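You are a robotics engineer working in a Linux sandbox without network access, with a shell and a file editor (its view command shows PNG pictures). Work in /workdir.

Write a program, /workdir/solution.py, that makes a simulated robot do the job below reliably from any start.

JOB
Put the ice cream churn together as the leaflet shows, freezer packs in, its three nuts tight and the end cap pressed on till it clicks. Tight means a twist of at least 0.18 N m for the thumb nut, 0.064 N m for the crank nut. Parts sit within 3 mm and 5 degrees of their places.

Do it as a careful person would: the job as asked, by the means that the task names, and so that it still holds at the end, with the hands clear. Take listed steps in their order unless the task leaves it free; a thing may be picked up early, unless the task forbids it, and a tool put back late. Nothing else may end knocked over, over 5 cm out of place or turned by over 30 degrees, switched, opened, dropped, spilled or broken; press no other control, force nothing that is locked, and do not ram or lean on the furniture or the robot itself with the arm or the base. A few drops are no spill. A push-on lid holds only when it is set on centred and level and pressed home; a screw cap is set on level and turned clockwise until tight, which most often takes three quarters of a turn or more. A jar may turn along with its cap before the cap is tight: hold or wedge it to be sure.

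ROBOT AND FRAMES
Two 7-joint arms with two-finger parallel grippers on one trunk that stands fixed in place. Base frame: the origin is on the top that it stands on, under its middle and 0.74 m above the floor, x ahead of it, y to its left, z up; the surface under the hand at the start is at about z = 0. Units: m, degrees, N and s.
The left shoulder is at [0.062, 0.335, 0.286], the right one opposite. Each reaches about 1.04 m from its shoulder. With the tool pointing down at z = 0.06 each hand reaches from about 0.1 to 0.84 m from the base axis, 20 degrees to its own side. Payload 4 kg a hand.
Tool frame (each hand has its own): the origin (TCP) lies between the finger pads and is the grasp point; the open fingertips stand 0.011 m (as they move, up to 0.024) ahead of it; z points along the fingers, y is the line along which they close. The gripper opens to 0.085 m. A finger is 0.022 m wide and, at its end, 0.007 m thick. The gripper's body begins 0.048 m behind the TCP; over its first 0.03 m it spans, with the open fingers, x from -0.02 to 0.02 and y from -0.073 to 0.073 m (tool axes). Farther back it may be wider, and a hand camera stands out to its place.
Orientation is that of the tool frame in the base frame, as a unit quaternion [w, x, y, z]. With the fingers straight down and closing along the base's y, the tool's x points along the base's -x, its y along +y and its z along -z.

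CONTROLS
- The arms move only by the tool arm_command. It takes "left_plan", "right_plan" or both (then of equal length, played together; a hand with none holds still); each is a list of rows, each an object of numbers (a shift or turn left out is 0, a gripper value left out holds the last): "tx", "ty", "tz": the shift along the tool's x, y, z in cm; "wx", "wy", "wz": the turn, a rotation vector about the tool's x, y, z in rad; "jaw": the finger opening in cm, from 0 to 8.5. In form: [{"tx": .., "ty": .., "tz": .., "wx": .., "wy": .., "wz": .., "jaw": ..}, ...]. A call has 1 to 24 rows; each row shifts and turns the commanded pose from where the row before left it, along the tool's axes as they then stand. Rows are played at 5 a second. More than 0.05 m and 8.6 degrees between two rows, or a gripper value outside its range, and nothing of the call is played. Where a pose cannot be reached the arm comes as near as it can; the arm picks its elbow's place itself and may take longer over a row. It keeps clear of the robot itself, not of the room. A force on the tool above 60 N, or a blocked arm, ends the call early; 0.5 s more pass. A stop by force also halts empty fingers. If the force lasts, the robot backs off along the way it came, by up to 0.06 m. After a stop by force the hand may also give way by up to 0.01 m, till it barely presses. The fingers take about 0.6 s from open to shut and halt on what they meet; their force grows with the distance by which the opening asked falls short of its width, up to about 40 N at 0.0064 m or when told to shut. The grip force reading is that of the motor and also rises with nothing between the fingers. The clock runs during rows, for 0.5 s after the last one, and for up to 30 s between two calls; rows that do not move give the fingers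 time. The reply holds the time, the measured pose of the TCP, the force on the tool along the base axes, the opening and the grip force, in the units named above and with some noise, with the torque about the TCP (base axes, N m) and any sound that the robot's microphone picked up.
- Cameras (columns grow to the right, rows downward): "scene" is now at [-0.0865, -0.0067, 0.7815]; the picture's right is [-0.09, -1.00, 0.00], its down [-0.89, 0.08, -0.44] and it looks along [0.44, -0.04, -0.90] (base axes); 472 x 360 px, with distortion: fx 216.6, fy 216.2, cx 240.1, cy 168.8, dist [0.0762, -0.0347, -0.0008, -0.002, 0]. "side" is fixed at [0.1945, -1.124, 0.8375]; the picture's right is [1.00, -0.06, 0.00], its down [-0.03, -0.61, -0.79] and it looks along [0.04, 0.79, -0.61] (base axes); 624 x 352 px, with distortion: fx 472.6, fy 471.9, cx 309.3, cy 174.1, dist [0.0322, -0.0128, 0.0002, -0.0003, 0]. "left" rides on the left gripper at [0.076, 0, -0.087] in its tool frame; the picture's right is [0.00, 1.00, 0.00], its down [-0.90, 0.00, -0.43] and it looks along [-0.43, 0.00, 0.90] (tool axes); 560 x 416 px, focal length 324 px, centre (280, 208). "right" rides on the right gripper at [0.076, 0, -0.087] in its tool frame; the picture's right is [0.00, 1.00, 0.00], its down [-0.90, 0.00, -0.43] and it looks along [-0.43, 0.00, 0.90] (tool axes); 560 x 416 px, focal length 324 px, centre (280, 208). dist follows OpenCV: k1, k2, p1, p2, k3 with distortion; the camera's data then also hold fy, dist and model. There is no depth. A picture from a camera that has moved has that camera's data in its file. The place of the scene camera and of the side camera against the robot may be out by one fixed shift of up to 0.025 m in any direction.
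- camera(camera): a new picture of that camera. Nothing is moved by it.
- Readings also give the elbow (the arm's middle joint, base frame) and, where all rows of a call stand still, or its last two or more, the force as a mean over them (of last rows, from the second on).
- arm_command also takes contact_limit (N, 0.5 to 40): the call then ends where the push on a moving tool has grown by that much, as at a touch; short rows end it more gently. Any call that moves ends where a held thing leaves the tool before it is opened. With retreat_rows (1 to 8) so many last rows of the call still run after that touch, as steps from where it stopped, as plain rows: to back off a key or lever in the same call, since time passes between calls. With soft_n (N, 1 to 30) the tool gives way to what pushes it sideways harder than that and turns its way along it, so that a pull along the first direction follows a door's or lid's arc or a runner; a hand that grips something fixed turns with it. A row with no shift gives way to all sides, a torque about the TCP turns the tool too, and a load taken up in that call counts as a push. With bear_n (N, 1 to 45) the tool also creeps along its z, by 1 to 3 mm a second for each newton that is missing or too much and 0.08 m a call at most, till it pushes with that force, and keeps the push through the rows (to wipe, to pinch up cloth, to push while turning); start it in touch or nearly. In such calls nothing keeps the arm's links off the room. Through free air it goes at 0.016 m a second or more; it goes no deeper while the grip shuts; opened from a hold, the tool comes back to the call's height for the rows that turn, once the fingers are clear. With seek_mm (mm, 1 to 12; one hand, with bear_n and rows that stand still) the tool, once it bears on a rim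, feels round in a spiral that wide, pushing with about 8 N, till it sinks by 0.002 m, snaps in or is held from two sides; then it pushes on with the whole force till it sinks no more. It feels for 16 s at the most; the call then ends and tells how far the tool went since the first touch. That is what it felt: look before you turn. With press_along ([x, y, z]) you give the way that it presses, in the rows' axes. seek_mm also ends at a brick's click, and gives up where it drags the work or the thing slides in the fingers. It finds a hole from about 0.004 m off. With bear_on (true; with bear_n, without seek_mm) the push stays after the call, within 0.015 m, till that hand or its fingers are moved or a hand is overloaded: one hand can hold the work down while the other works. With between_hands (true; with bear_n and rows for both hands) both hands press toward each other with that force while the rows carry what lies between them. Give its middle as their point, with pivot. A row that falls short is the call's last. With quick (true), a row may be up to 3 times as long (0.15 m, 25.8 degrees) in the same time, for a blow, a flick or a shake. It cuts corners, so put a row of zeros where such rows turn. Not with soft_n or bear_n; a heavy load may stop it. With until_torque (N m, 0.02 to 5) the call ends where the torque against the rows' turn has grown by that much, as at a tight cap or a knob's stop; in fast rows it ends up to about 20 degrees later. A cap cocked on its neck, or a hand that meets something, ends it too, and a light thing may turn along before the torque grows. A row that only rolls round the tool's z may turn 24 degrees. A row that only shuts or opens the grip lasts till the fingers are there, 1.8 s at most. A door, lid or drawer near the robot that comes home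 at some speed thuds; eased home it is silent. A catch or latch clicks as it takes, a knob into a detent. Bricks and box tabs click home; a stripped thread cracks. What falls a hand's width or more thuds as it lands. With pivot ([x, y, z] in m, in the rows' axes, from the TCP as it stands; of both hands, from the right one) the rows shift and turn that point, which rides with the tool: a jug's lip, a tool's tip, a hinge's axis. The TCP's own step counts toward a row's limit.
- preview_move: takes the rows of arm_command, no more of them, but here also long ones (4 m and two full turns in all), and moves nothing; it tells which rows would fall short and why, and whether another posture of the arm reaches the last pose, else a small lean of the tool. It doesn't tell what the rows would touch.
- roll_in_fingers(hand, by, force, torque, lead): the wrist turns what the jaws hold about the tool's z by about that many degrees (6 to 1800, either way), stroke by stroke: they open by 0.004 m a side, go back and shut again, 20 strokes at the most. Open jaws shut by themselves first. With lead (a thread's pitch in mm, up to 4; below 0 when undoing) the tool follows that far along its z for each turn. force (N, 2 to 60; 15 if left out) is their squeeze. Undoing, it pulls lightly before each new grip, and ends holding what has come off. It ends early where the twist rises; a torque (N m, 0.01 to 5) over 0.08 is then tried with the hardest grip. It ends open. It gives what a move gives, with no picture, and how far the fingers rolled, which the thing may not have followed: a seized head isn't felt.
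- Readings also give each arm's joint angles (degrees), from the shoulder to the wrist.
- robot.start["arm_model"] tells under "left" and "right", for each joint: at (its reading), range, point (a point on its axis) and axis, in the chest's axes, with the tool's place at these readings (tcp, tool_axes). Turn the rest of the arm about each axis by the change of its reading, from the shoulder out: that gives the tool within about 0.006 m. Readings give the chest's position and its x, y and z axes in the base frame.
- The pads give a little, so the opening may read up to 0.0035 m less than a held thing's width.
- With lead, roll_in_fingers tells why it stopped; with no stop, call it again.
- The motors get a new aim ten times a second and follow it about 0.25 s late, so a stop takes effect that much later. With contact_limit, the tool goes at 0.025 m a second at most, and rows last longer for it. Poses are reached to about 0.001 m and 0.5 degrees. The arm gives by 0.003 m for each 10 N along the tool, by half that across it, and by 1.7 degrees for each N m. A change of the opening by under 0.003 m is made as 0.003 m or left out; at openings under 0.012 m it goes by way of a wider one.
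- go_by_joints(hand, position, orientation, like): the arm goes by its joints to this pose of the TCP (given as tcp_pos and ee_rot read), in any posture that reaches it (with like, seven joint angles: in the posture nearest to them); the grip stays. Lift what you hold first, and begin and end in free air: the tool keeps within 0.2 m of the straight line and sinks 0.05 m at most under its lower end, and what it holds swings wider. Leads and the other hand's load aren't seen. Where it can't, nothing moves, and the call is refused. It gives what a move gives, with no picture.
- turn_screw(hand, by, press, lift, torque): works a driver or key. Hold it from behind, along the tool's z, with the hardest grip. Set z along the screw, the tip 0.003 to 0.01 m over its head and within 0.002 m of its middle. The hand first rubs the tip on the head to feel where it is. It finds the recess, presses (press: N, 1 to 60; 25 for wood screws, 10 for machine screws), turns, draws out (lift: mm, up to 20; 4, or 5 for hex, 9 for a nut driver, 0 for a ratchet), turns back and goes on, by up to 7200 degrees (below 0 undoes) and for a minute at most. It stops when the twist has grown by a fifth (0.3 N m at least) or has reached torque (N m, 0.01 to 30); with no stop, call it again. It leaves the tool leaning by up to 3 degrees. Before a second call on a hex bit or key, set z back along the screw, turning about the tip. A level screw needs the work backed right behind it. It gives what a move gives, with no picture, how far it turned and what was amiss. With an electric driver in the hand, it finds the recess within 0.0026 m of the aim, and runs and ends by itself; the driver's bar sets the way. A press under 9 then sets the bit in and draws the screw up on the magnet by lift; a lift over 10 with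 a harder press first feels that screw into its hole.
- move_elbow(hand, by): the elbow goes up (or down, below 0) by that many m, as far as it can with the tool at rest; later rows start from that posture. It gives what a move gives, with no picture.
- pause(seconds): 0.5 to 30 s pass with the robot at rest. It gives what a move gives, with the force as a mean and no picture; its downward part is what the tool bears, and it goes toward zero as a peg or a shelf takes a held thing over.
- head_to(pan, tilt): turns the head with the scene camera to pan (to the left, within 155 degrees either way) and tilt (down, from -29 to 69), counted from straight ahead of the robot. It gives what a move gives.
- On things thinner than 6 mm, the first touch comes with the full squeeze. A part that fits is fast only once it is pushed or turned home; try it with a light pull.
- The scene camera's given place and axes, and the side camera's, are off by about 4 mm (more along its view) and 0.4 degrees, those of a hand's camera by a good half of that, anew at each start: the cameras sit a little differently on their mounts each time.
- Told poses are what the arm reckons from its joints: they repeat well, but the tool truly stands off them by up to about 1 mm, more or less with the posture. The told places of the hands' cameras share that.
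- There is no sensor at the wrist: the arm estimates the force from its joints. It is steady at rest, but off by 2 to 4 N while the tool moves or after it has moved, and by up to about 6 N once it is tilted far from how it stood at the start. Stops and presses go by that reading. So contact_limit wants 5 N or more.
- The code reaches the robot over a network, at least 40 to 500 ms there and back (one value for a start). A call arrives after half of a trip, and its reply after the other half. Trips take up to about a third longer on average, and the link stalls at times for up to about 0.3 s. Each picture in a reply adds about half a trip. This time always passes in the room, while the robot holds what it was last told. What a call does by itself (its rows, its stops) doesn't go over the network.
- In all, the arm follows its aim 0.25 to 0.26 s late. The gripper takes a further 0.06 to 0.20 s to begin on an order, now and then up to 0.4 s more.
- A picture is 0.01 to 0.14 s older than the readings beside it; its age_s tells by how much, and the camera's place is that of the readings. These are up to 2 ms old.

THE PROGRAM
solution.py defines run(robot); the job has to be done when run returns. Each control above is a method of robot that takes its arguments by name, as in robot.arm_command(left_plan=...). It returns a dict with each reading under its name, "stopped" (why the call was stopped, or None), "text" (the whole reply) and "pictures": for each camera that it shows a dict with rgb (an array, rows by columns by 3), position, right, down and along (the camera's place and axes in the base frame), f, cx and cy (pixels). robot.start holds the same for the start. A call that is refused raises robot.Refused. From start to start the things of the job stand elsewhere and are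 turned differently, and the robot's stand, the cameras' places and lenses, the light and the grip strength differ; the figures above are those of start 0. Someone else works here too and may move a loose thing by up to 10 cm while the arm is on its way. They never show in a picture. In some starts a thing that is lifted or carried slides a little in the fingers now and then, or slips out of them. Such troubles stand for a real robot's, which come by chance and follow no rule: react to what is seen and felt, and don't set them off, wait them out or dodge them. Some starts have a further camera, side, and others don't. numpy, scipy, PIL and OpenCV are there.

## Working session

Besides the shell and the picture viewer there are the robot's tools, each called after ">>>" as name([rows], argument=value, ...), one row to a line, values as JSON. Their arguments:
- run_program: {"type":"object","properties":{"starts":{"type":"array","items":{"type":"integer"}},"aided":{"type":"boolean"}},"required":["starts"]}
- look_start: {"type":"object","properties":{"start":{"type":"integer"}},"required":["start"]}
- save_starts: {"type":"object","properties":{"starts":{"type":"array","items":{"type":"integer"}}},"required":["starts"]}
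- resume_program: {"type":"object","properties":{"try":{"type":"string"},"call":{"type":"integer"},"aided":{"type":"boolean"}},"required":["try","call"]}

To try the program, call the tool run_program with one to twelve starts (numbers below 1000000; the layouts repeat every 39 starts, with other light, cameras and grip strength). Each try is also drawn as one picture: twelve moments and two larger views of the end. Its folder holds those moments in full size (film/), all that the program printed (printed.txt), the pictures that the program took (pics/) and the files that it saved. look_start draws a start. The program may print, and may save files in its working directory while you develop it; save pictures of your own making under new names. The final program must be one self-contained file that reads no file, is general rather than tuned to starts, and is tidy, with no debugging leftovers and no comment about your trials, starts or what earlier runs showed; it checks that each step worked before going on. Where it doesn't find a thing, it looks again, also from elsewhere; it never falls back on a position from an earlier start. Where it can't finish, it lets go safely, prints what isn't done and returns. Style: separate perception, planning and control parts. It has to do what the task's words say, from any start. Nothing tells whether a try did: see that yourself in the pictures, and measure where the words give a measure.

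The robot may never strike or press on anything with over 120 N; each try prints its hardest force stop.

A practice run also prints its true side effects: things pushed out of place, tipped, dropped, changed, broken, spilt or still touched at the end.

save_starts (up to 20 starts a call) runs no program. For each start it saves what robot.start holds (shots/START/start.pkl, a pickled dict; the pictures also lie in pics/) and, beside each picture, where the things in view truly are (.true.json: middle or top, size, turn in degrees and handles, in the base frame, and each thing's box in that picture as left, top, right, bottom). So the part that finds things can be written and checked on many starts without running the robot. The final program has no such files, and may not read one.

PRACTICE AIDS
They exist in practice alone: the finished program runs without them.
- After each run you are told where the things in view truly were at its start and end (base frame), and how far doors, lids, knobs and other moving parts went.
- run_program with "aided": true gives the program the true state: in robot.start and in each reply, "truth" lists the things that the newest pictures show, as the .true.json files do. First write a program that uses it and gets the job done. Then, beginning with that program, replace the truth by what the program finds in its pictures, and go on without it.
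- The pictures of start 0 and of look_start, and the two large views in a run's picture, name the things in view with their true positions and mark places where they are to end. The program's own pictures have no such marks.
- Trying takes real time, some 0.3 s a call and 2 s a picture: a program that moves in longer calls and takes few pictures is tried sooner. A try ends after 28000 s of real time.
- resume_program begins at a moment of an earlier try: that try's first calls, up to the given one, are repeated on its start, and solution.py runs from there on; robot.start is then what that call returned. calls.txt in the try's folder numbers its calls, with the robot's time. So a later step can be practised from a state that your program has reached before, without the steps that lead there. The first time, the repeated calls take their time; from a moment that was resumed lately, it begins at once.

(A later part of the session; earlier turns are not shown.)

>>> run_program(starts=[22,23,25,26,27,28,31,32,33,34,35,36])

```text
start 22: the program ran to its end; ended at 661 s after 302 calls; force stops 0; side effects: none; picture: runs/017_start22/film.png
truly, at the start (base frame, m): churn tub middle [0.272, -0.037, 0.084], turned -91.0 degrees; cream can middle [0.454, 0.253, 0.067], turned 70.0 degrees; dasher shaft middle [0.462, 0.15, 0.101], turned -90.0 degrees; paddle middle [0.209, -0.36, 0.022], turned 70.0 degrees; paddle middle [0.425, -0.481, 0.02], turned -87.0 degrees; paddle middle [0.381, -0.295, 0.022], turned -157.0 degrees; can lid middle [0.243, 0.262, 0.019], turned 19.0 degrees; freezer pack middle [0.163, 0.162, 0.059], turned 8.0 degrees; freezer pack middle [0.28, 0.15, 0.063], turned -90.0 degrees; freezer pack middle [0.409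, 0.031, 0.011], turned 170.0 degrees; freezer pack middle [0.369, 0.235, 0.063], turned 88.0 degrees; bridge middle [0.29, -0.243, 0.022], turned 16.0 degrees; bushing middle [0.43, -0.399, 0.017], turned -176.0 degrees; crank middle [0.319, -0.424, 0.04], turned 16.0 degrees; crank grip middle [0.492, -0.431, 0.031], turned -176.0 degrees; thumb nut middle [0.028, 0.205, 0.007], turned 96.0 degrees
truly, at the end (base frame, m): churn tub middle [0.272, -0.037, 0.084], turned -91.0 degrees; cream can middle [0.272, -0.036, 0.071], turned 70.0 degrees; dasher shaft middle [0.271, -0.036, 0.107], turned -88.0 degrees; paddle middle [0.272, -0.036, 0.105], turned 91.0 degrees; paddle middle [0.271, -0.036, 0.077], turned 1.0 degrees; paddle middle [0.271, -0.036, 0.049], turned -90.0 degrees; can lid middle [0.271, -0.036, 0.135], turned 4.0 degrees; freezer pack middle [0.315, -0.08, 0.067], turned 45.0 degrees; freezer pack middle [0.23, 0.008, 0.067], turned -135.0 degrees; freezer pack middle [0.373, 0.452, 0.014], turned 103.0 degrees; freezer pack middle [0.228, -0.079, 0.067], turned 135.0 degrees; bridge middle [0.29, -0.243, 0.022], turned 16.0 degrees; bushing middle [0.43, -0.399, 0.017], turned -176.0 degrees; crank middle [0.319, -0.424, 0.04], turned 16.0 degrees; crank grip middle [0.492, -0.431, 0.031], turned -176.0 degrees; thumb nut middle [0.028, 0.205, 0.007], turned 96.0 degrees
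Stopped, because the freezer pack cannot be gripped where it lies. Not fitted: freezer pack, bridge, thumb nut, thumb nut, bushing, crank, crank grip, crank nut, end cap.
10 troubles

start 23: the program ran to its end; ended at 965 s after 394 calls; force stops 0; side effects: none; picture: runs/017_start23/film.png
truly, at the start (base frame, m): churn tub middle [0.314, -0.029, 0.084], turned 174.0 degrees; cream can middle [0.43, 0.305, 0.067], turned 156.0 degrees; dasher shaft middle [0.462, 0.15, 0.101], turned -90.0 degrees; paddle middle [0.188, -0.343, 0.022], turned 29.0 degrees; paddle middle [0.337, -0.312, 0.022], turned -45.0 degrees; paddle middle [0.486, -0.326, 0.022], turned -79.0 degrees; can lid middle [0.026, 0.177, 0.011], turned -99.0 degrees; freezer pack middle [0.22, 0.15, 0.063], turned -90.0 degrees; freezer pack middle [0.316, 0.267, 0.063], turned -122.0 degrees; freezer pack middle [0.342, 0.343, 0.063], turned 97.0 degrees; freezer pack middle [0.308, 0.201, 0.063], turned -14.0 degrees; bridge middle [0.337, -0.217, 0.022], turned 0.0 degrees; bushing middle [0.233, -0.432, 0.017], turned 87.0 degrees; crank middle [0.349, -0.428, 0.04], turned 156.0 degrees; crank grip middle [0.482, -0.25, 0.031], turned -107.0 degrees; thumb nut middle [0.177, 0.35, 0.007], turned 79.0 degrees
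truly, at the end (base frame, m): churn tub middle [0.313, -0.03, 0.084], turned 174.0 degrees; cream can middle [0.314, -0.03, 0.071], turned 102.0 degrees; dasher shaft middle [0.313, -0.03, 0.107], turned -142.0 degrees; paddle middle [0.313, -0.029, 0.105], turned -53.0 degrees; paddle middle [0.313, -0.029, 0.077], turned -52.0 degrees; paddle middle [0.313, -0.029, 0.049], turned -53.0 degrees; can lid middle [0.313, -0.029, 0.135], turned -133.0 degrees; freezer pack middle [0.264, -0.068, 0.067], turned -51.0 degrees; freezer pack middle [0.361, 0.009, 0.067], turned 128.0 degrees; freezer pack middle [0.273, 0.018, 0.067], turned 38.0 degrees; freezer pack middle [0.351, -0.078, 0.067], turned 40.0 degrees; bridge middle [0.312, -0.029, 0.153], turned -6.0 degrees; bushing middle [0.233, -0.432, 0.017], turned 87.0 degrees; crank middle [0.349, -0.428, 0.04], turned 156.0 degrees; crank grip middle [0.482, -0.25, 0.031], turned -107.0 degrees; thumb nut middle [0.179, 0.35, 0.009], turned 80.0 degrees
Stopped, because operands could not be broadcast together with shapes (4,1) (601,261) . Not fitted: thumb nut, bushing, crank, crank grip, crank nut, end cap.
5 troubles

start 25: the program ran to its end; ended at 1544 s after 515 calls; force stops 0; side effects: none; picture: runs/017_start25/film.png
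truly, at the start (base frame, m): churn tub middle [0.293, -0.132, 0.084], turned -91.0 degrees; cream can middle [0.481, 0.22, 0.067], turned 143.0 degrees; dasher shaft middle [0.462, 0.05, 0.101], turned -90.0 degrees; paddle middle [0.188, -0.4, 0.022], turned 156.0 degrees; paddle middle [0.303, -0.452, 0.022], turned 83.0 degrees; paddle middle [0.425, -0.394, 0.022], turned -173.0 degrees; can lid middle [0.22, 0.16, 0.019], turned -148.0 degrees; freezer pack middle [0.22, 0.05, 0.063], turned -90.0 degrees; freezer pack middle [0.443, -0.067, 0.027], turned 93.0 degrees; freezer pack middle [0.339, 0.254, 0.063], turned 12.0 degrees; freezer pack middle [0.392, 0.114, 0.063], turned -49.0 degrees; bridge middle [0.341, -0.314, 0.022], turned -3.0 degrees; bushing middle [0.18, -0.294, 0.012], turned 48.0 degrees; crank middle [0.218, -0.547, 0.04], turned 22.0 degrees; crank grip middle [0.42, -0.553, 0.031], turned -167.0 degrees; thumb nut middle [0.115, 0.235, 0.007], turned -90.0 degrees
truly, at the end (base frame, m): churn tub middle [0.293, -0.132, 0.084], turned -90.0 degrees; cream can middle [0.292, -0.132, 0.071], turned 173.0 degrees; dasher shaft middle [0.293, -0.131, 0.107], turned -61.0 degrees; paddle middle [0.293, -0.131, 0.105], turned 119.0 degrees; paddle middle [0.293, -0.131, 0.077], turned 121.0 degrees; paddle middle [0.292, -0.132, 0.049], turned -150.0 degrees; can lid middle [0.293, -0.132, 0.135], turned -178.0 degrees; freezer pack middle [0.248, -0.176, 0.067], turned -45.0 degrees; freezer pack middle [0.337, -0.088, 0.067], turned 136.0 degrees; freezer pack middle [0.336, -0.176, 0.067], turned 45.0 degrees; freezer pack middle [0.249, -0.088, 0.067], turned -136.0 degrees; bridge middle [0.293, -0.131, 0.153], turned -90.0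 degrees; bushing middle [0.294, -0.131, 0.158], turned -59.0 degrees; crank middle [0.324, -0.114, 0.198], turned 29.0 degrees; crank grip middle [0.354, -0.097, 0.196], turned -93.0 degrees; thumb nut middle [0.293, -0.236, 0.164], turned -143.0 degrees
0 troubles

start 26: the program ran to its end; ended at 575 s after 284 calls; force stops 0; side effects: none; picture: runs/017_start26/film.png
truly, at the start (base frame, m): churn tub middle [0.28, -0.141, 0.084], turned -172.0 degrees; cream can middle [0.428, 0.211, 0.067], turned 80.0 degrees; dasher shaft middle [0.448, 0.036, 0.101], turned -91.0 degrees; paddle middle [0.213, -0.4, 0.022], turned 34.0 degrees; paddle middle [0.34, -0.41, 0.022], turned -45.0 degrees; paddle middle [0.503, -0.421, 0.02], turned 54.0 degrees; can lid middle [0.268, 0.148, 0.019], turned -91.0 degrees; freezer pack middle [0.206, 0.039, 0.063], turned -91.0 degrees; freezer pack middle [0.556, 0.112, 0.027], turned 167.0 degrees; freezer pack middle [0.389, 0.116, 0.063], turned -157.0 degrees; freezer pack middle [0.386, 0.037, 0.063], turned -91.0 degrees; bridge middle [0.34, -0.315, 0.022], turned 0.0 degrees; bushing middle [0.225, -0.485, 0.017], turned -90.0 degrees; crank middle [0.319, -0.497, 0.04], turned 0.0 degrees; crank grip middle [0.451, -0.515, 0.031], turned -15.0 degrees; thumb nut middle [0.076, 0.169, 0.007], turned -25.0 degrees
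truly, at the end (base frame, m): churn tub middle [0.28, -0.141, 0.084], turned -172.0 degrees; cream can middle [0.279, -0.141, 0.071], turned 88.0 degrees; dasher shaft middle [0.28, -0.14, 0.107], turned -82.0 degrees; paddle middle [0.28, -0.141, 0.105], turned -173.0 degrees; paddle middle [0.28, -0.14, 0.077], turned 9.0 degrees; paddle middle [0.28, -0.14, 0.049], turned 99.0 degrees; can lid middle [0.28, -0.14, 0.135], turned -113.0 degrees; freezer pack middle [0.23, -0.103, 0.067], turned -127.0 degrees; freezer pack middle [0.556, 0.112, 0.027], turned 167.0 degrees; freezer pack middle [0.243, -0.191, 0.067], turned 143.0 degrees; freezer pack middle [0.317, -0.09, 0.067], turned -36.0 degrees; bridge middle [0.34, -0.315, 0.022], turned 0.0 degrees; bushing middle [0.225, -0.485, 0.017], turned -90.0 degrees; crank middle [0.318, -0.497, 0.04], turned 0.0 degrees; crank grip middle [0.451, -0.515, 0.031], turned -15.0 degrees; thumb nut middle [0.076, 0.169, 0.007], turned -25.0 degrees
Stopped, because the freezer pack cannot be gripped where it lies. Not fitted: freezer pack, bridge, thumb nut, thumb nut, bushing, crank, crank grip, crank nut, end cap.
14 troubles

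start 27: the program ran to its end; ended at 1521 s after 532 calls; force stops 0; side effects: none; picture: runs/017_start27/film.png
truly, at the start (base frame, m): churn tub middle [0.282, 0.256, 0.084], turned -95.0 degrees; cream can middle [0.473, 0.595, 0.067], turned 125.0 degrees; dasher shaft middle [0.462, 0.45, 0.101], turned -90.0 degrees; paddle middle [0.217, -0.046, 0.022], turned -36.0 degrees; paddle middle [0.316, -0.031, 0.022], turned -36.0 degrees; paddle middle [0.415, -0.016, 0.022], turned -36.0 degrees; can lid middle [0.084, 0.513, 0.011], turned 56.0 degrees; freezer pack middle [0.22, 0.45, 0.063], turned -90.0 degrees; freezer pack middle [0.357, 0.495, 0.063], turned 173.0 degrees; freezer pack middle [0.376, 0.552, 0.063], turned 104.0 degrees; freezer pack middle [0.311, 0.55, 0.063], turned -61.0 degrees; bridge middle [0.302, 0.063, 0.022], turned 9.0 degrees; bushing middle [0.214, -0.123, 0.017], turned -81.0 degrees; crank middle [0.308, -0.12, 0.04], turned 9.0 degrees; crank grip middle [0.462, -0.099, 0.031], turned 117.0 degrees; thumb nut middle [0.281, 0.684, 0.009], turned 33.0 degrees
truly, at the end (base frame, m): churn tub middle [0.283, 0.256, 0.084], turned -94.0 degrees; cream can middle [0.282, 0.256, 0.071], turned -3.0 degrees; dasher shaft middle [0.282, 0.256, 0.107], turned -127.0 degrees; paddle middle [0.282, 0.256, 0.105], turned 57.0 degrees; paddle middle [0.282, 0.256, 0.077], turned -34.0 degrees; paddle middle [0.282, 0.256, 0.049], turned -36.0 degrees; can lid middle [0.282, 0.257, 0.135], turned 36.0 degrees; freezer pack middle [0.33, 0.297, 0.067], turned -50.0 degrees; freezer pack middle [0.243, 0.304, 0.067], turned 41.0 degrees; freezer pack middle [0.235, 0.216, 0.067], turned -50.0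 degrees; freezer pack middle [0.324, 0.21, 0.067], turned -140.0 degrees; bridge middle [0.283, 0.257, 0.153], turned 86.0 degrees; bushing middle [0.283, 0.257, 0.158], turned -23.0 degrees; crank middle [0.303, 0.285, 0.198], turned 53.0 degrees; crank grip middle [0.324, 0.313, 0.197], turned 141.0 degrees; thumb nut middle [0.275, 0.153, 0.164], turned 91.0 degrees
Stopped, because the end cap does not click. Not fitted: end cap.
2 troubles

start 28: the program ran to its end; ended at 841 s after 370 calls; force stops 0; side effects: none; picture: runs/017_start28/film.png
truly, at the start (base frame, m): churn tub middle [0.292, -0.043, 0.084], turned -92.0 degrees; cream can middle [0.486, 0.272, 0.067], turned -120.0 degrees; dasher shaft middle [0.462, 0.15, 0.101], turned -90.0 degrees; paddle middle [0.228, -0.314, 0.022], turned -48.0 degrees; paddle middle [0.328, -0.32, 0.022], turned -48.0 degrees; paddle middle [0.433, -0.427, 0.022], turned -88.0 degrees; can lid middle [0.24, 0.238, 0.019], turned -90.0 degrees; freezer pack middle [0.22, 0.15, 0.063], turned -90.0 degrees; freezer pack middle [0.28, 0.15, 0.063], turned -90.0 degrees; freezer pack middle [0.421, 0.044, 0.011], turned 132.0 degrees; freezer pack middle [0.344, 0.342, 0.063], turned 179.0 degrees; bridge middle [0.334, -0.225, 0.022], turned -3.0 degrees; bushing middle [0.416, -0.352, 0.017], turned -32.0 degrees; crank middle [0.302, -0.406, 0.04], turned -3.0 degrees; crank grip middle [0.358, -0.474, 0.031], turned 49.0 degrees; thumb nut middle [0.086, 0.223, 0.007], turned 144.0 degrees
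truly, at the end (base frame, m): churn tub middle [0.292, -0.044, 0.084], turned -92.0 degrees; cream can middle [0.293, -0.043, 0.071], turned -168.0 degrees; dasher shaft middle [0.293, -0.043, 0.107], turned -136.0 degrees; paddle middle [0.293, -0.043, 0.049], turned -44.0 degrees; paddle middle [0.293, -0.043, 0.105], turned 44.0 degrees; paddle middle [0.293, -0.043, 0.077], turned -48.0 degrees; can lid middle [0.292, -0.043, 0.135], turned -107.0 degrees; freezer pack middle [0.246, -0.085, 0.067], turned 132.0 degrees; freezer pack middle [0.25, 0.002, 0.067], turned -138.0 degrees; freezer pack middle [0.257, 0.384, 0.011], turned -95.0 degrees; freezer pack middle [0.334, -0.09, 0.067], turned 43.0 degrees; bridge middle [0.334, -0.225, 0.022], turned -3.0 degrees; bushing middle [0.416, -0.352, 0.017], turned -32.0 degrees; crank middle [0.302, -0.406, 0.04], turned -3.0 degrees; crank grip middle [0.358, -0.474, 0.031], turned 49.0 degrees; thumb nut middle [0.086, 0.223, 0.007], turned 144.0 degrees
Stopped, because the freezer pack cannot be gripped where it lies. Not fitted: freezer pack, bridge, thumb nut, thumb nut, bushing, crank, crank grip, crank nut, end cap.
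13 troubles

start 31: the program ran to its end; ended at 1259 s after 718 calls; force stops 0; side effects: none; picture: runs/017_start31/film.png
truly, at the start (base frame, m): churn tub middle [0.331, -0.038, 0.084], turned -90.0 degrees; cream can middle [0.466, 0.35, 0.067], turned 102.0 degrees; dasher shaft middle [0.462, 0.15, 0.101], turned -90.0 degrees; paddle middle [0.182, -0.317, 0.021], turned 119.0 degrees; paddle middle [0.34, -0.31, 0.022], turned -45.0 degrees; paddle middle [0.486, -0.321, 0.022], turned 115.0 degrees; can lid middle [0.057, 0.181, 0.011], turned 113.0 degrees; freezer pack middle [0.22, 0.15, 0.063], turned -90.0 degrees; freezer pack middle [0.332, 0.203, 0.063], turned 12.0 degrees; freezer pack middle [0.45, 0.046, 0.011], turned 141.0 degrees; freezer pack middle [0.447, 0.245, 0.063], turned -56.0 degrees; bridge middle [0.34, -0.215, 0.022], turned 0.0 degrees; bushing middle [0.179, -0.478, 0.009], turned -163.0 degrees; crank middle [0.36, -0.404, 0.04], turned 11.0 degrees; crank grip middle [0.304, -0.458, 0.031], turned 6.0 degrees; thumb nut middle [0.225, 0.35, 0.015], turned -90.0 degrees
truly, at the end (base frame, m): churn tub middle [0.331, -0.038, 0.084], turned -90.0 degrees; cream can middle [0.331, -0.039, 0.071], turned 43.0 degrees; dasher shaft middle [0.331, -0.039, 0.107], turned -156.0 degrees; paddle middle [0.331, -0.039, 0.105], turned 114.0 degrees; paddle middle [0.331, -0.039, 0.077], turned 25.0 degrees; paddle middle [0.331, -0.039, 0.049], turned -156.0 degrees; can lid middle [0.331, -0.038, 0.135], turned 83.0 degrees; freezer pack middle [0.287, 0.005, 0.067], turned -134.0 degrees; freezer pack middle [0.288, -0.083, 0.067], turned -45.0 degrees; freezer pack middle [0.562, 0.155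, 0.014], turned -5.0 degrees; freezer pack middle [0.374, -0.082, 0.067], turned -135.0 degrees; bridge middle [0.34, -0.215, 0.022], turned 0.0 degrees; bushing middle [0.179, -0.478, 0.009], turned -163.0 degrees; crank middle [0.36, -0.404, 0.04], turned 11.0 degrees; crank grip middle [0.304, -0.458, 0.031], turned 6.0 degrees; thumb nut middle [0.225, 0.35, 0.015], turned -90.0 degrees
Stopped, because the freezer pack is nowhere to be seen. Not fitted: freezer pack, bridge, thumb nut, thumb nut, bushing, crank, crank grip, crank nut, end cap.
10 troubles

start 32: the program ran to its end; ended at 1406 s after 677 calls; force stops 0; side effects: ch ice3 was dropped, not set down; ch ice0 was dropped, not set down; picture: runs/017_start32/film.png
truly, at the start (base frame, m): churn tub middle [0.294, -0.132, 0.084], turned -92.0 degrees; cream can middle [0.384, 0.25, 0.067], turned -85.0 degrees; dasher shaft middle [0.462, 0.05, 0.101], turned -90.0 degrees; paddle middle [0.199, -0.415, 0.022], turned 153.0 degrees; paddle middle [0.34, -0.41, 0.022], turned -45.0 degrees; paddle middle [0.476, -0.424, 0.022], turned -38.0 degrees; can lid middle [0.109, 0.189, 0.011], turned 73.0 degrees; freezer pack middle [0.126, 0.092, 0.011], turned 58.0 degrees; freezer pack middle [0.339, 0.127, 0.063], turned 91.0 degrees; freezer pack middle [0.34, 0.05, 0.063], turned -90.0 degrees; freezer pack middle [0.42, -0.053, 0.011], turned 130.0 degrees; bridge middle [0.34, -0.315, 0.022], turned 0.0 degrees; bushing middle [0.46, -0.53, 0.017], turned -143.0 degrees; crank middle [0.319, -0.497, 0.04], turned 0.0 degrees; crank grip middle [0.355, -0.543, 0.031], turned -44.0 degrees; thumb nut middle [0.225, 0.25, 0.015], turned -90.0 degrees
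truly, at the end (base frame, m): churn tub middle [0.294, -0.132, 0.084], turned -92.0 degrees; cream can middle [0.294, -0.131, 0.071], turned -104.0 degrees; dasher shaft middle [0.293, -0.132, 0.107], turned -103.0 degrees; paddle middle [0.293, -0.132, 0.105], turned 162.0 degrees; paddle middle [0.293, -0.131, 0.077], turned -9.0 degrees; paddle middle [0.293, -0.132, 0.049], turned -12.0 degrees; can lid middle [0.294, -0.131, 0.135], turned 26.0 degrees; freezer pack middle [0.337, -0.176, 0.067], turned 43.0 degrees; freezer pack middle [0.249, -0.174, 0.067], turned 133.0 degrees; freezer pack middle [0.251, -0.087, 0.067], turned -136.0 degrees; freezer pack middle [0.704, 0.482, 0.027], turned 160.0 degrees; bridge middle [0.34, -0.315, 0.022], turned 0.0 degrees; bushing middle [0.46, -0.53, 0.017], turned -143.0 degrees; crank middle [0.319, -0.497, 0.04], turned 0.0 degrees; crank grip middle [0.355, -0.543, 0.031], turned -44.0 degrees; thumb nut middle [0.225, 0.25, 0.015], turned -90.0 degrees
Stopped, because the freezer pack is nowhere to be seen. Not fitted: freezer pack, bridge, thumb nut, thumb nut, bushing, crank, crank grip, crank nut, end cap.
12 troubles

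start 33: the program ran to its end; ended at 891 s after 340 calls; force stops 0; side effects: none; picture: runs/017_start33/film.png
truly, at the start (base frame, m): churn tub middle [0.292, 0.155, 0.084], turned -93.0 degrees; cream can middle [0.371, 0.455, 0.067], turned -178.0 degrees; dasher shaft middle [0.462, 0.35, 0.101], turned -90.0 degrees; paddle middle [0.24, -0.11, 0.022], turned -45.0 degrees; paddle middle [0.34, -0.11, 0.022], turned -45.0 degrees; paddle middle [0.484, -0.124, 0.022], turned 67.0 degrees; can lid middle [0.245, 0.454, 0.019], turned -154.0 degrees; freezer pack middle [0.22, 0.35, 0.063], turned -90.0 degrees; freezer pack middle [0.427, 0.336, 0.063], turned -91.0 degrees; freezer pack middle [0.439, 0.552, 0.063], turned -14.0 degrees; freezer pack middle [0.479, 0.263, 0.055], turned 116.0 degrees; bridge middle [0.34, -0.015, 0.022], turned 0.0 degrees; bushing middle [0.224, -0.247, 0.017], turned 47.0 degrees; crank middle [0.319, -0.197, 0.04], turned 0.0 degrees; crank grip middle [0.396, -0.258, 0.031], turned -79.0 degrees; thumb nut middle [0.046, 0.415, 0.007], turned 178.0 degrees
truly, at the end (base frame, m): churn tub middle [0.292, 0.154, 0.084], turned -94.0 degrees; cream can middle [0.293, 0.154, 0.071], turned 118.0 degrees; dasher shaft middle [0.293, 0.154, 0.107], turned -154.0 degrees; paddle middle [0.292, 0.154, 0.077], turned 24.0 degrees; paddle middle [0.292, 0.154, 0.049], turned -64.0 degrees; paddle middle [0.292, 0.154, 0.105], turned 115.0 degrees; can lid middle [0.293, 0.153, 0.135], turned -128.0 degrees; freezer pack middle [0.245, 0.112, 0.067], turned 131.0 degrees; freezer pack middle [0.339, 0.194, 0.067], turned -49.0 degrees; freezer pack middle [0.251, 0.199, 0.067], turned -139.0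 degrees; freezer pack middle [0.332, 0.107, 0.067], turned 41.0 degrees; bridge middle [0.292, 0.154, 0.153], turned -94.0 degrees; bushing middle [0.224, -0.247, 0.017], turned 47.0 degrees; crank middle [0.318, -0.197, 0.04], turned 0.0 degrees; crank grip middle [0.396, -0.258, 0.031], turned -79.0 degrees; thumb nut middle [0.285, 0.05, 0.164], turned 55.0 degrees
Stopped, because the thumb nut cannot be gripped where it lies. Not fitted: thumb nut, bushing, crank, crank grip, crank nut, end cap.
9 troubles

start 34: the program ran to its end; ended at 1100 s after 372 calls; force stops 0; side effects: none; picture: runs/017_start34/film.png
truly, at the start (base frame, m): churn tub middle [0.273, -0.045, 0.084], turned -91.0 degrees; cream can middle [0.455, 0.314, 0.067], turned -54.0 degrees; dasher shaft middle [0.459, 0.148, 0.101], turned -92.0 degrees; paddle middle [0.24, -0.31, 0.022], turned -45.0 degrees; paddle middle [0.34, -0.31, 0.022], turned -45.0 degrees; paddle middle [0.504, -0.425, 0.019], turned -48.0 degrees; can lid middle [0.297, 0.263, 0.019], turned 135.0 degrees; freezer pack middle [0.217, 0.155, 0.063], turned -92.0 degrees; freezer pack middle [0.277, 0.154, 0.063], turned -92.0 degrees; freezer pack middle [0.337, 0.152, 0.063], turned -92.0 degrees; freezer pack middle [0.432, 0.214, 0.063], turned 43.0 degrees; bridge middle [0.34, -0.215, 0.022], turned 0.0 degrees; bushing middle [0.327, -0.463, 0.017], turned -140.0 degrees; crank middle [0.319, -0.397, 0.04], turned 0.0 degrees; crank grip middle [0.399, -0.418, 0.031], turned -179.0 degrees; thumb nut middle [0.141, 0.246, 0.007], turned 13.0 degrees
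truly, at the end (base frame, m): churn tub middle [0.273, -0.045, 0.084], turned -91.0 degrees; cream can middle [0.274, -0.046, 0.071], turned -115.0 degrees; dasher shaft middle [0.274, -0.046, 0.107], turned -153.0 degrees; paddle middle [0.274, -0.046, 0.049], turned -63.0 degrees; paddle middle [0.274, -0.047, 0.105], turned 28.0 degrees; paddle middle [0.274, -0.046, 0.077], turned 26.0 degrees; can lid middle [0.275, -0.046, 0.135], turned 118.0 degrees; freezer pack middle [0.23, -0.001, 0.067], turned -136.0 degrees; freezer pack middle [0.229, -0.088, 0.067], turned 134.0 degrees; freezer pack middle [0.316, -0.09, 0.067], turned -136.0 degrees; freezer pack middle [0.318, -0.004, 0.067], turned 134.0 degrees; bridge middle [0.274, -0.046, 0.153], turned 89.0 degrees; bushing middle [0.274, -0.046, 0.158], turned -56.0 degrees; crank middle [0.349, -0.279, 0.018], turned 2.0 degrees; crank grip middle [0.399, -0.418, 0.031], turned -179.0 degrees; thumb nut middle [0.276, 0.059, 0.164], turned 0.0 degrees
Stopped, because the crank cannot be gripped where it lies. Not fitted: crank, crank grip, crank nut, end cap.
8 troubles

start 35: the program ran to its end; ended at 1429 s after 484 calls; force stops 0; side effects: none; picture: runs/017_start35/film.png
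truly, at the start (base frame, m): churn tub middle [0.255, 0.199, 0.084], turned -91.0 degrees; cream can middle [0.365, 0.582, 0.067], turned 19.0 degrees; dasher shaft middle [0.412, 0.4, 0.101], turned -90.0 degrees; paddle middle [0.203, -0.059, 0.022], turned -45.0 degrees; paddle middle [0.432, -0.197, 0.022], turned -96.0 degrees; paddle middle [0.383, -0.054, 0.022], turned 125.0 degrees; can lid middle [-0.004, 0.481, 0.011], turned -167.0 degrees; freezer pack middle [0.17, 0.4, 0.063], turned -90.0 degrees; freezer pack middle [0.23, 0.4, 0.063], turned -90.0 degrees; freezer pack middle [0.29, 0.4, 0.063], turned -90.0 degrees; freezer pack middle [0.35, 0.4, 0.063], turned -90.0 degrees; bridge middle [0.303, 0.036, 0.022], turned 0.0 degrees; bushing middle [0.188, -0.134, 0.017], turned -90.0 degrees; crank middle [0.309, -0.198, 0.04], turned -82.0 degrees; crank grip middle [0.36, -0.183, 0.031], turned 49.0 degrees; thumb nut middle [0.126, 0.59, 0.007], turned 83.0 degrees
truly, at the end (base frame, m): churn tub middle [0.255, 0.198, 0.084], turned -92.0 degrees; cream can middle [0.254, 0.198, 0.071], turned -116.0 degrees; dasher shaft middle [0.254, 0.198, 0.107], turned -138.0 degrees; paddle middle [0.254, 0.198, 0.077], turned 46.0 degrees; paddle middle [0.254, 0.198, 0.105], turned -44.0 degrees; paddle middle [0.254, 0.198, 0.049], turned 135.0 degrees; can lid middle [0.254, 0.199, 0.135], turned 101.0 degrees; freezer pack middle [0.301, 0.241, 0.067], turned -47.0 degrees; freezer pack middle [0.298, 0.154, 0.067], turned -137.0 degrees; freezer pack middle [0.209, 0.156, 0.067], turned 133.0 degrees; freezer pack middle [0.212, 0.244, 0.067], turned -137.0 degrees; bridge middle [0.255, 0.199, 0.153], turned -92.0 degrees; bushing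 middle [0.255, 0.199, 0.158], turned -53.0 degrees; crank middle [0.279, 0.221, 0.198], turned 42.0 degrees; crank grip middle [0.305, 0.245, 0.197], turned 100.0 degrees; thumb nut middle [0.252, 0.094, 0.164], turned -148.0 degrees
Stopped, because the end cap does not click. Not fitted: end cap.
1 troubles

start 36: the program ran to its end; ended at 432 s after 199 calls; force stops 0; side effects: none; picture: runs/017_start36/film.png
truly, at the start (base frame, m): churn tub middle [0.274, -0.032, 0.084], turned -90.0 degrees; cream can middle [0.397, 0.355, 0.067], turned -13.0 degrees; dasher shaft middle [0.462, 0.15, 0.101], turned -90.0 degrees; paddle middle [0.24, -0.31, 0.022], turned -45.0 degrees; paddle middle [0.34, -0.31, 0.022], turned -45.0 degrees; paddle middle [0.44, -0.31, 0.022], turned -45.0 degrees; can lid middle [0.284, 0.246, 0.019], turned 89.0 degrees; freezer pack middle [0.116, 0.132, 0.011], turned -83.0 degrees; freezer pack middle [0.433, 0.235, 0.063], turned 169.0 degrees; freezer pack middle [0.566, 0.266, 0.027], turned 140.0 degrees; freezer pack middle [0.474, 0.067, 0.055], turned 179.0 degrees; bridge middle [0.34, -0.215, 0.022], turned 0.0 degrees; bushing middle [0.225, -0.385, 0.017], turned -90.0 degrees; crank middle [0.33, -0.429, 0.04], turned -130.0 degrees; crank grip middle [0.428, -0.414, 0.031], turned 135.0 degrees; thumb nut middle [0.173, 0.277, 0.007], turned 92.0 degrees
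truly, at the end (base frame, m): churn tub middle [0.274, -0.032, 0.084], turned -90.0 degrees; cream can middle [0.275, -0.033, 0.071], turned -74.0 degrees; dasher shaft middle [0.274, -0.033, 0.107], turned -148.0 degrees; paddle middle [0.274, -0.033, 0.049], turned -58.0 degrees; paddle middle [0.275, -0.033, 0.105], turned 32.0 degrees; paddle middle [0.275, -0.033, 0.077], turned 33.0 degrees; can lid middle [0.275, -0.032, 0.135], turned 74.0 degrees; freezer pack middle [0.116, 0.132, 0.011], turned -83.0 degrees; freezer pack middle [0.23, -0.077, 0.067], turned 134.0 degrees; freezer pack middle [0.566, 0.266, 0.027], turned 140.0 degrees; freezer pack middle [0.23, 0.012, 0.067], turned -135.0 degrees; bridge middle [0.34, -0.215, 0.022], turned 0.0 degrees; bushing middle [0.225, -0.385, 0.017], turned -90.0 degrees; crank middle [0.33, -0.429, 0.04], turned -130.0 degrees; crank grip middle [0.428, -0.414, 0.031], turned 135.0 degrees; thumb nut middle [0.173, 0.277, 0.007], turned 92.0 degrees
Stopped, because the freezer pack cannot be gripped where it lies. Not fitted: freezer pack, freezer pack, bridge, thumb nut, thumb nut, bushing, crank, crank grip, crank nut, end cap.
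8 troubles
```

```bash
cd /workdir; ls; ls runs | tail -15; wc -l src/*.py; cat build.sh; cat dev/lg.sh
```

```text
build.sh
dev
pics
runs
shots
solution.py
src
start0
tmp
014_start8
015_start10
016_start10
017_start22
017_start23
017_start25
017_start26
017_start27
017_start28
017_start31
017_start32
017_start33
017_start34
017_start35
017_start36
    18 src/00_head.py
   215 src/10_geometry.py
    57 src/20_shapes.py
   200 src/25_parts.py
   189 src/30_fit.py
    43 src/35_mount.py
   205 src/40_find.py
   230 src/45_scene.py
    69 src/50_kinematics.py
   169 src/55_space.py
   397 src/60_grasp.py
   152 src/70_arm.py
   242 src/75_worker.py
   337 src/80_job.py
  2523 total
#!/bin/bash
cd /workdir; cat src/*.py "$@" > solution.py
#!/bin/bash
# lg.sh run from-pattern lines width [r: keep refits]
sed -E 's/: the force on the tool changed.*tool got//' /workdir/runs/$1/log.txt | grep -v -E "${5:-    refit}" | awk -v p="$2" '$0~p{f=1} f' | head -${3:-60} | cut -c1-${4:-200}
```

```bash
cd /workdir; cat src/80_job.py
```

```text
# ======================================================================================
# The job
# ======================================================================================

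# The leaflet's steps in their order.
SEATS = (Seat(CAN, TUB, shift(z=FLOOR), 9, 140),
         Seat(SHAFT, CAN, shift(z=5), 13, 135, SQUARE),
         *(Seat(PADDLE, SHAFT, shift(z=z), 180 - z, 205 - z, SQUARE, drop=93 - z, aside=35)
           for z in (18, 46, 74)),
         Seat(LID, CAN, shift(z=112), 67, 95, aside=55),
         *(Seat(PACK, TUB, sleeve @ shift(z=FLOOR), 23, 160, ACROSS) for sleeve in SLEEVES),
         Seat(BRIDGE, TUB, shift(z=149.5), 47, 80, ALONG),
         *(Seat(THUMB_NUT, TUB, stud @ shift(z=157.3), 10.7, 50, twist=0.22) for stud in STUDS),
         Seat(BUSHING, BRIDGE, shift(z=-0.3), 48, 75, aside=20),
         Seat(CRANK, SHAFT, shift(z=150), 30, 60, SQUARE, aside=20),
         Seat(GRIP, CRANK, CRANK_PIN @ shift(z=7.7), 56, 80, aside=20),
         Seat(CRANK_NUT, CRANK, shift(z=17.5), 12.5, 63, twist=0.09),
         Seat(CAP, CRANK, CRANK_PIN @ shift(z=54), 10, 45))

# How far the parts that carry others can stand off their seats: slide, lift, lean and spin.
PLAY = {CAN: (1.5 * MM, 0.01 * MM, 0.01, 0.01), SHAFT: (1.5 * MM, 0.01 * MM, 0.01, 5),
        BRIDGE: (1.5 * MM, 0.01 * MM, 0.01, 2), CRANK: (1.2 * MM, 0.3 * MM, 1, 5)}


class Job(Worker):
    """The assembly of the churn."""

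    def __init__(self, robot):
        super().__init__(robot)
        self.churn = []

    def built(self, kind):
        return next(thing for thing in self.churn if thing.kind is kind)

    def loose(self, kind):
        return [thing for thing in self.scene.all_of(kind) if thing not in self.churn]

    def prepared(self, seat):
        """A seat bound to its carrier, with the arms and the turns that can serve it."""
        seat = replace(seat, parent=self.built(seat.carrier))
        if seat.kind is CRANK:
            holds = {yaw: cheapest(self.planner.steadying(arm, seat.pose @ turn("z", yaw))
                                   for arm in self.arms) for yaw in seat.yaws}
            best = cheapest(holds.values())
            seat.yaws = tuple(yaw for yaw, hold in holds.items()
                              if not best or (hold and hold.cost < best.cost + 3))
        if seat.kind is CRANK_NUT:
            holds = [self.planner.steadying(arm, seat.parent.pose) for arm in self.arms]
            best = cheapest(holds)
            seat.arms = tuple(arm for arm, hold in zip(self.arms, holds)
                              if hold and hold.cost < best.cost + 4)
        seat.arms = self.planner.finishers(seat)
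        if not seat.arms:
            raise Trouble(f"the place of the {seat.kind.name} is out of reach")
        return seat

    def move_with(self, thing, pose):
        """Give a part of the churn a new pose; all that rides on it moves along."""
        motion = pose @ np.linalg.inv(thing.pose)
        riders = [part for part, seat in zip(self.churn[1:], SEATS)
                  if thing.kind is TUB or seat.carrier is thing.kind is CRANK]
        for part in [thing, *riders]:
            part.pose = motion @ part.pose

    def refit(self, arm, view, thing, spread, pose=None):
        """Fit a part of the churn to a view of a hand, starting from its own or from a given pose."""
        other = self.other(arm)
        blockers = [part.body for part in self.churn if part is not thing]
        blockers.append((gripper_shape(round(2 * other.opening / MM)), other.pose))
        if arm.load:
            blockers.append((arm.load.thing.kind.shape, view.tool @ arm.load.in_hand))
        return fit_shape(thing.kind.shape, thing.pose if pose is None else pose, [view], spread,
                         blockers)

    def track_tub(self, arm, view):
        """Measure the tub; returns whether it was seen."""
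        fit = self.refit(arm, view, self.churn[0], freedom(3 * MM, 0.01 * MM, 0.01, 2))
        if fit.support > 0.55:
            self.move_with(self.churn[0], fit.pose)
        return fit.support > 0.55

    def track_carriers(self, arm, view):
        """Measure the parts that carry others; the crank may have turned by any angle."""
        for thing in [thing for thing in self.churn if thing.kind in PLAY]:
            spread = freedom(*PLAY[thing.kind])
            fit = self.refit(arm, view, thing, spread)
            if thing.kind is CRANK and fit.support < 0.55:
                fit = max((self.refit(arm, view, thing, spread, thing.pose @ turn("z", yaw))
                           for yaw in range(0, 360, 12)),
                          key=lambda fit: fit.support * (fit.count > 60))
            if fit.support > 0.55 and fit.count > 25:
                self.move_with(thing, fit.pose)

    def find_tub_again(self, arm):
        """The tub has been moved: look for it from above."""
        tub = self.churn[0]
        views = self.overlook(arm, tub.pose[:3, 3])
        known, self.scene.things = self.scene.things, [
            thing for thing in self.scene.things if thing not in self.churn]
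        found = self.scene.find(TUB, views, tub.middle, 0.25)
        self.scene.things = known
        if found and found.score > Scene.SURE:
            flip = 180 * (found.pose[:3, 0] @ tub.pose[:3, 0] < 0)
            self.move_with(tub, found.pose @ turn("z", flip))

    def hover(self, arm, seat, goal):
        """Bring the part in a hand over its seat, and measure both from there."""
        tool = raised(seat.nearest(goal), seat.goals.rise) @ inverse(arm.load.in_hand)
        spot = shift(*-seat.aside * MM * unit(tool[:3, 0] * [1, 1, 0])) @ tool
        if arm.kinematics.solve(spot) is None or self.planner.route(arm, spot) is None:
            spot = tool
        with self.on_trial(arm, raised(tool, -seat.goals.rise)):
            self.travel(arm, spot)
        view = self.look(arm)
        self.check_load(arm, view)
        seen = self.track_tub(arm, view)
        self.track_carriers(arm, view)
        return seen

    @staticmethod
    def over_seat(arm, seat, height):
        """The pose of the tool that holds its part at a height over the place of release."""
        return raised(seat.nearest(arm.part), height) @ inverse(arm.load.in_hand)

    @staticmethod
    def shortfall(arm, seat):
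        return arm.part[2, 3] - seat.nearest(arm.part)[2, 3]

    def lower(self, arm, seat):
        """Lower the part in a hand till it touches; returns whether it got to where it should."""
        entry = (seat.entry - seat.drop) * MM
        stages = [(entry + 0.012, 0.005), (entry + 0.003, 0.003), (min(entry, 0.012) - 0.004, 0.004),
                  (0 if seat.drop else -0.007, 0.002)]
        touched = any(arm.feel(self.over_seat(arm, seat, height), pace) for height, pace in stages
                      if height < self.shortfall(arm, seat))
        left = 8.8 if seat.twist else 2.5
        return (touched or seat.drop) and self.shortfall(arm, seat) < left * MM

    def insert(self, arm, seat, goal):
        """Bring the part in a hand into its seat; one that catches is measured anew and felt in."""
        for seek in (0, 3, 6):
            if not self.hover(arm, seat, goal):
                self.find_tub_again(arm)
                continue
            goal = seat.nearest(arm.part)
            arm.glide(self.over_seat(arm, seat, seat.goals.rise))
            if self.lower(arm, seat):
                return
            if seek and self.shortfall(arm, seat) > 0:
                before = arm.pose
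                arm.press(9, seek_mm=seek)
                if before[2, 3] - arm.pose[2, 3] > 1.5 * MM and self.lower(arm, seat):
                    return
            arm.feel(raised(arm.pose, seat.goals.rise - self.shortfall(arm, seat)))
        raise Trouble(f"the {seat.kind.name} does not go into its place")

    def measure(self, arm, seat, thing, lift):
        """Fit a part that has been let go at its seat, or within about lift of its height."""
        view = self.look(arm)
        self.track_tub(arm, view)
        self.track_carriers(arm, view)
        spread = freedom(1.5 * MM, lift, 2, 2 if thing.kind.turns else 0.01)
        return self.refit(arm, view, thing, spread, seat.place(thing.pose))

    def has_dropped_in(self, arm, seat):
        """Whether a part that has just slipped out of a hand has fallen into its seat."""
        thing = arm.lost
        if np.linalg.norm((thing.pose - seat.pose)[:2, 3]) > 0.008:
            return False
        arm.feel(raised(arm.pose, max(0.05 - seat.height(thing.pose), 0.02)))
        arm.set_jaw(0.05)
        fit = self.measure(arm, seat, thing, 4 * MM)
        if fit.support < 0.58 or seat.height(fit.pose) > (9.5 if seat.twist else 3.5) * MM:
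            return False
        thing.pose, arm.lost = fit.pose, None
        self.scene.things.append(thing)
        return True

    @staticmethod
    def plumb(arm, point):
        """The hand's pose made upright and brought to a point."""
        return make_pose((levelled(arm.pose @ OVER) @ OVER)[:3, :3], point)

    def recentre(self, arm, seat, nut, height):
        """Set the open fingers round a nut again, which may have dragged the tub along."""
        hold = nut.kind.holds[0]
        if arm.opening < hold.width * MM:
            self.scene.things.remove(nut)
            arm.lost = nut
            raise Trouble(f"the {nut.kind.name} has fallen off")
        self.track_tub(arm, self.look(arm))
        nut.pose = raised(seat.pose, height)
        arm.feel(self.plumb(arm, nut.pose[:3, 3] + grasp_pose(hold, 0, 0)[2, 3] * UP))

    def screw(self, arm, seat, nut):
        """Turn a nut that rests on its thread down till it is tight; one that jams is backed off."""
        start, turned, jams = seat.height(nut.pose), 0, 0
        for _ in range(12):
            rolled, tight = arm.roll(540, seat.twist)
            turned += rolled
            down = turned / 360 * THREAD > 0.8 * THREAD_LENGTH
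            jams = (jams + 1) * (tight and not down)
            if jams == 2:
                turned, jams = max(turned + arm.roll(-400, 2 * seat.twist)[0], 0), 0
            self.recentre(arm, seat, nut, max(start - turned / 360 * THREAD, 0) * (not down))
            if tight and down:
                arm.roll(60, 1.35 * seat.twist)
                return
        raise Failure(f"the {nut.kind.name} does not get tight")

    @contextmanager
    def crank_held(self, arm):
        """The crank would turn along with its nut, so the other hand forks its grip."""
        for attempt in range(3):
            hold = self.planner.steadying(arm, self.built(CRANK).pose)
            if hold is None:
                raise Trouble("the crank cannot be held")
            try:
                with self.on_trial(hold.arm, hold.tool):
                    hold.arm.set_jaw(hold.opening)
                    self.travel(hold.arm, hold.standoff)
                    self.close_on(hold)
                break
            except Trouble:
                if attempt == 2:
                    raise
        hold.arm.set_jaw(hold.arm.opening + 3.2 * MM)
        try:
            yield
        finally:
            hold.arm.set_jaw(hold.opening)
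            hold.arm.glide(hold.standoff)

    def tighten(self, arm, seat, nut):
        """Make a nut tight that has been set on its thread."""
        with self.crank_held(arm) if seat.kind is CRANK_NUT else nullcontext():
            if arm.load:
                nut.pose, arm.load = arm.part, None
                self.scene.things.append(nut)
            try:
                self.screw(arm, seat, nut)
            except Trouble as trouble:
                raise trouble if arm.lost else Failure(trouble)

    def snap_on(self, arm, seat, cap):
        """Press the cap that rests on its pin with the shut fingers, till it clicks."""
        if arm.load:
            self.let_go(arm, seat.pose)
        top = seat.pose[:3, 3] + (cap.kind.shape.high[2] + fingertip(0)) * UP
        for _ in range(2):
            arm.glide(self.plumb(arm, top + 0.012 * UP))
            arm.set_jaw(0)
            arm.feel(self.plumb(arm, top - 0.006 * UP), 0.002)
            if any(arm.press(force) for force in (20, 32, 45)):
                return
        raise Failure("the end cap does not click")

    def install(self, seat):
        """Fetch a part, fit it, fasten it, draw the hand back and look at the result."""
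        if not self.loose(seat.kind):
            self.search(seat.kind)
        arm, goal = self.fetch(self.loose(seat.kind), seat)
        thing = arm.load.thing
        try:
            self.insert(arm, seat, goal)
        except Trouble:
            if not (arm.lost and self.has_dropped_in(arm, seat)):
                raise
        if seat.twist:
            self.tighten(arm, seat, thing)
        elif seat.kind is CAP:
            self.snap_on(arm, seat, thing)
        elif arm.load:
            if seat.kind is LID:
                arm.press(20)
            self.let_go(arm, seat.place(arm.part))
        self.churn.append(thing)
        arm.glide(raised(arm.pose, 0.05))
        self.confirm(arm, seat, thing)

    def confirm(self, arm, seat, thing):
        """A part that is seen to stand off its seat counts as loose again."""
        fit = self.measure(arm, seat, thing, 3 * MM)
        fastened = seat.twist or seat.kind is CAP
        if not fastened and fit.support > 0.65 and fit.count > 60 and seat.height(fit.pose) > 4 * MM:
            thing.pose = fit.pose
            self.churn.remove(thing)
            raise Trouble(f"the {thing.kind.name} is not down in its place")

    def persist(self, action, attempts):
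        """Try an action, and after trouble put things in order and try again."""
        for attempt in range(attempts):
            try:
                self.recover()
                return action()
            except Trouble:
                if attempt == attempts - 1:
                    raise

    def begin(self):
        self.take_stock()
        if not self.scene.all_of(TUB):
            raise Trouble("the tub is nowhere to be seen")
        self.churn = self.scene.all_of(TUB)

    def install_next(self, count):
        """Fit the next part, unless the churn already has count parts."""
        if len(self.churn) < count:
            self.install(self.prepared(SEATS[len(self.churn) - 1]))

    def assemble(self):
        if not self.churn:
            self.persist(self.begin, 2)
        while len(self.churn) <= len(SEATS):
            self.persist(partial(self.install_next, len(self.churn) + 1), 8)

    def withdraw(self):
        """Put down what is held and take both hands away."""
        for arm in self.arms:
            arm.lost = None
        for arm in self.arms:
            self.persist(lambda: self.park(arm), 3)


def run(robot):
    job = Job(robot)
    try:
        job.assemble()
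    except Exception as trouble:
        undone = [seat.kind.name for seat in SEATS[max(len(job.churn) - 1, 0):]]
        print(f"Stopped, because {trouble}. Not fitted: {', '.join(undone)}.")
    try:
        job.withdraw()
    except Trouble as trouble:
        print(f"The hands are not clear, because {trouble}.")
```

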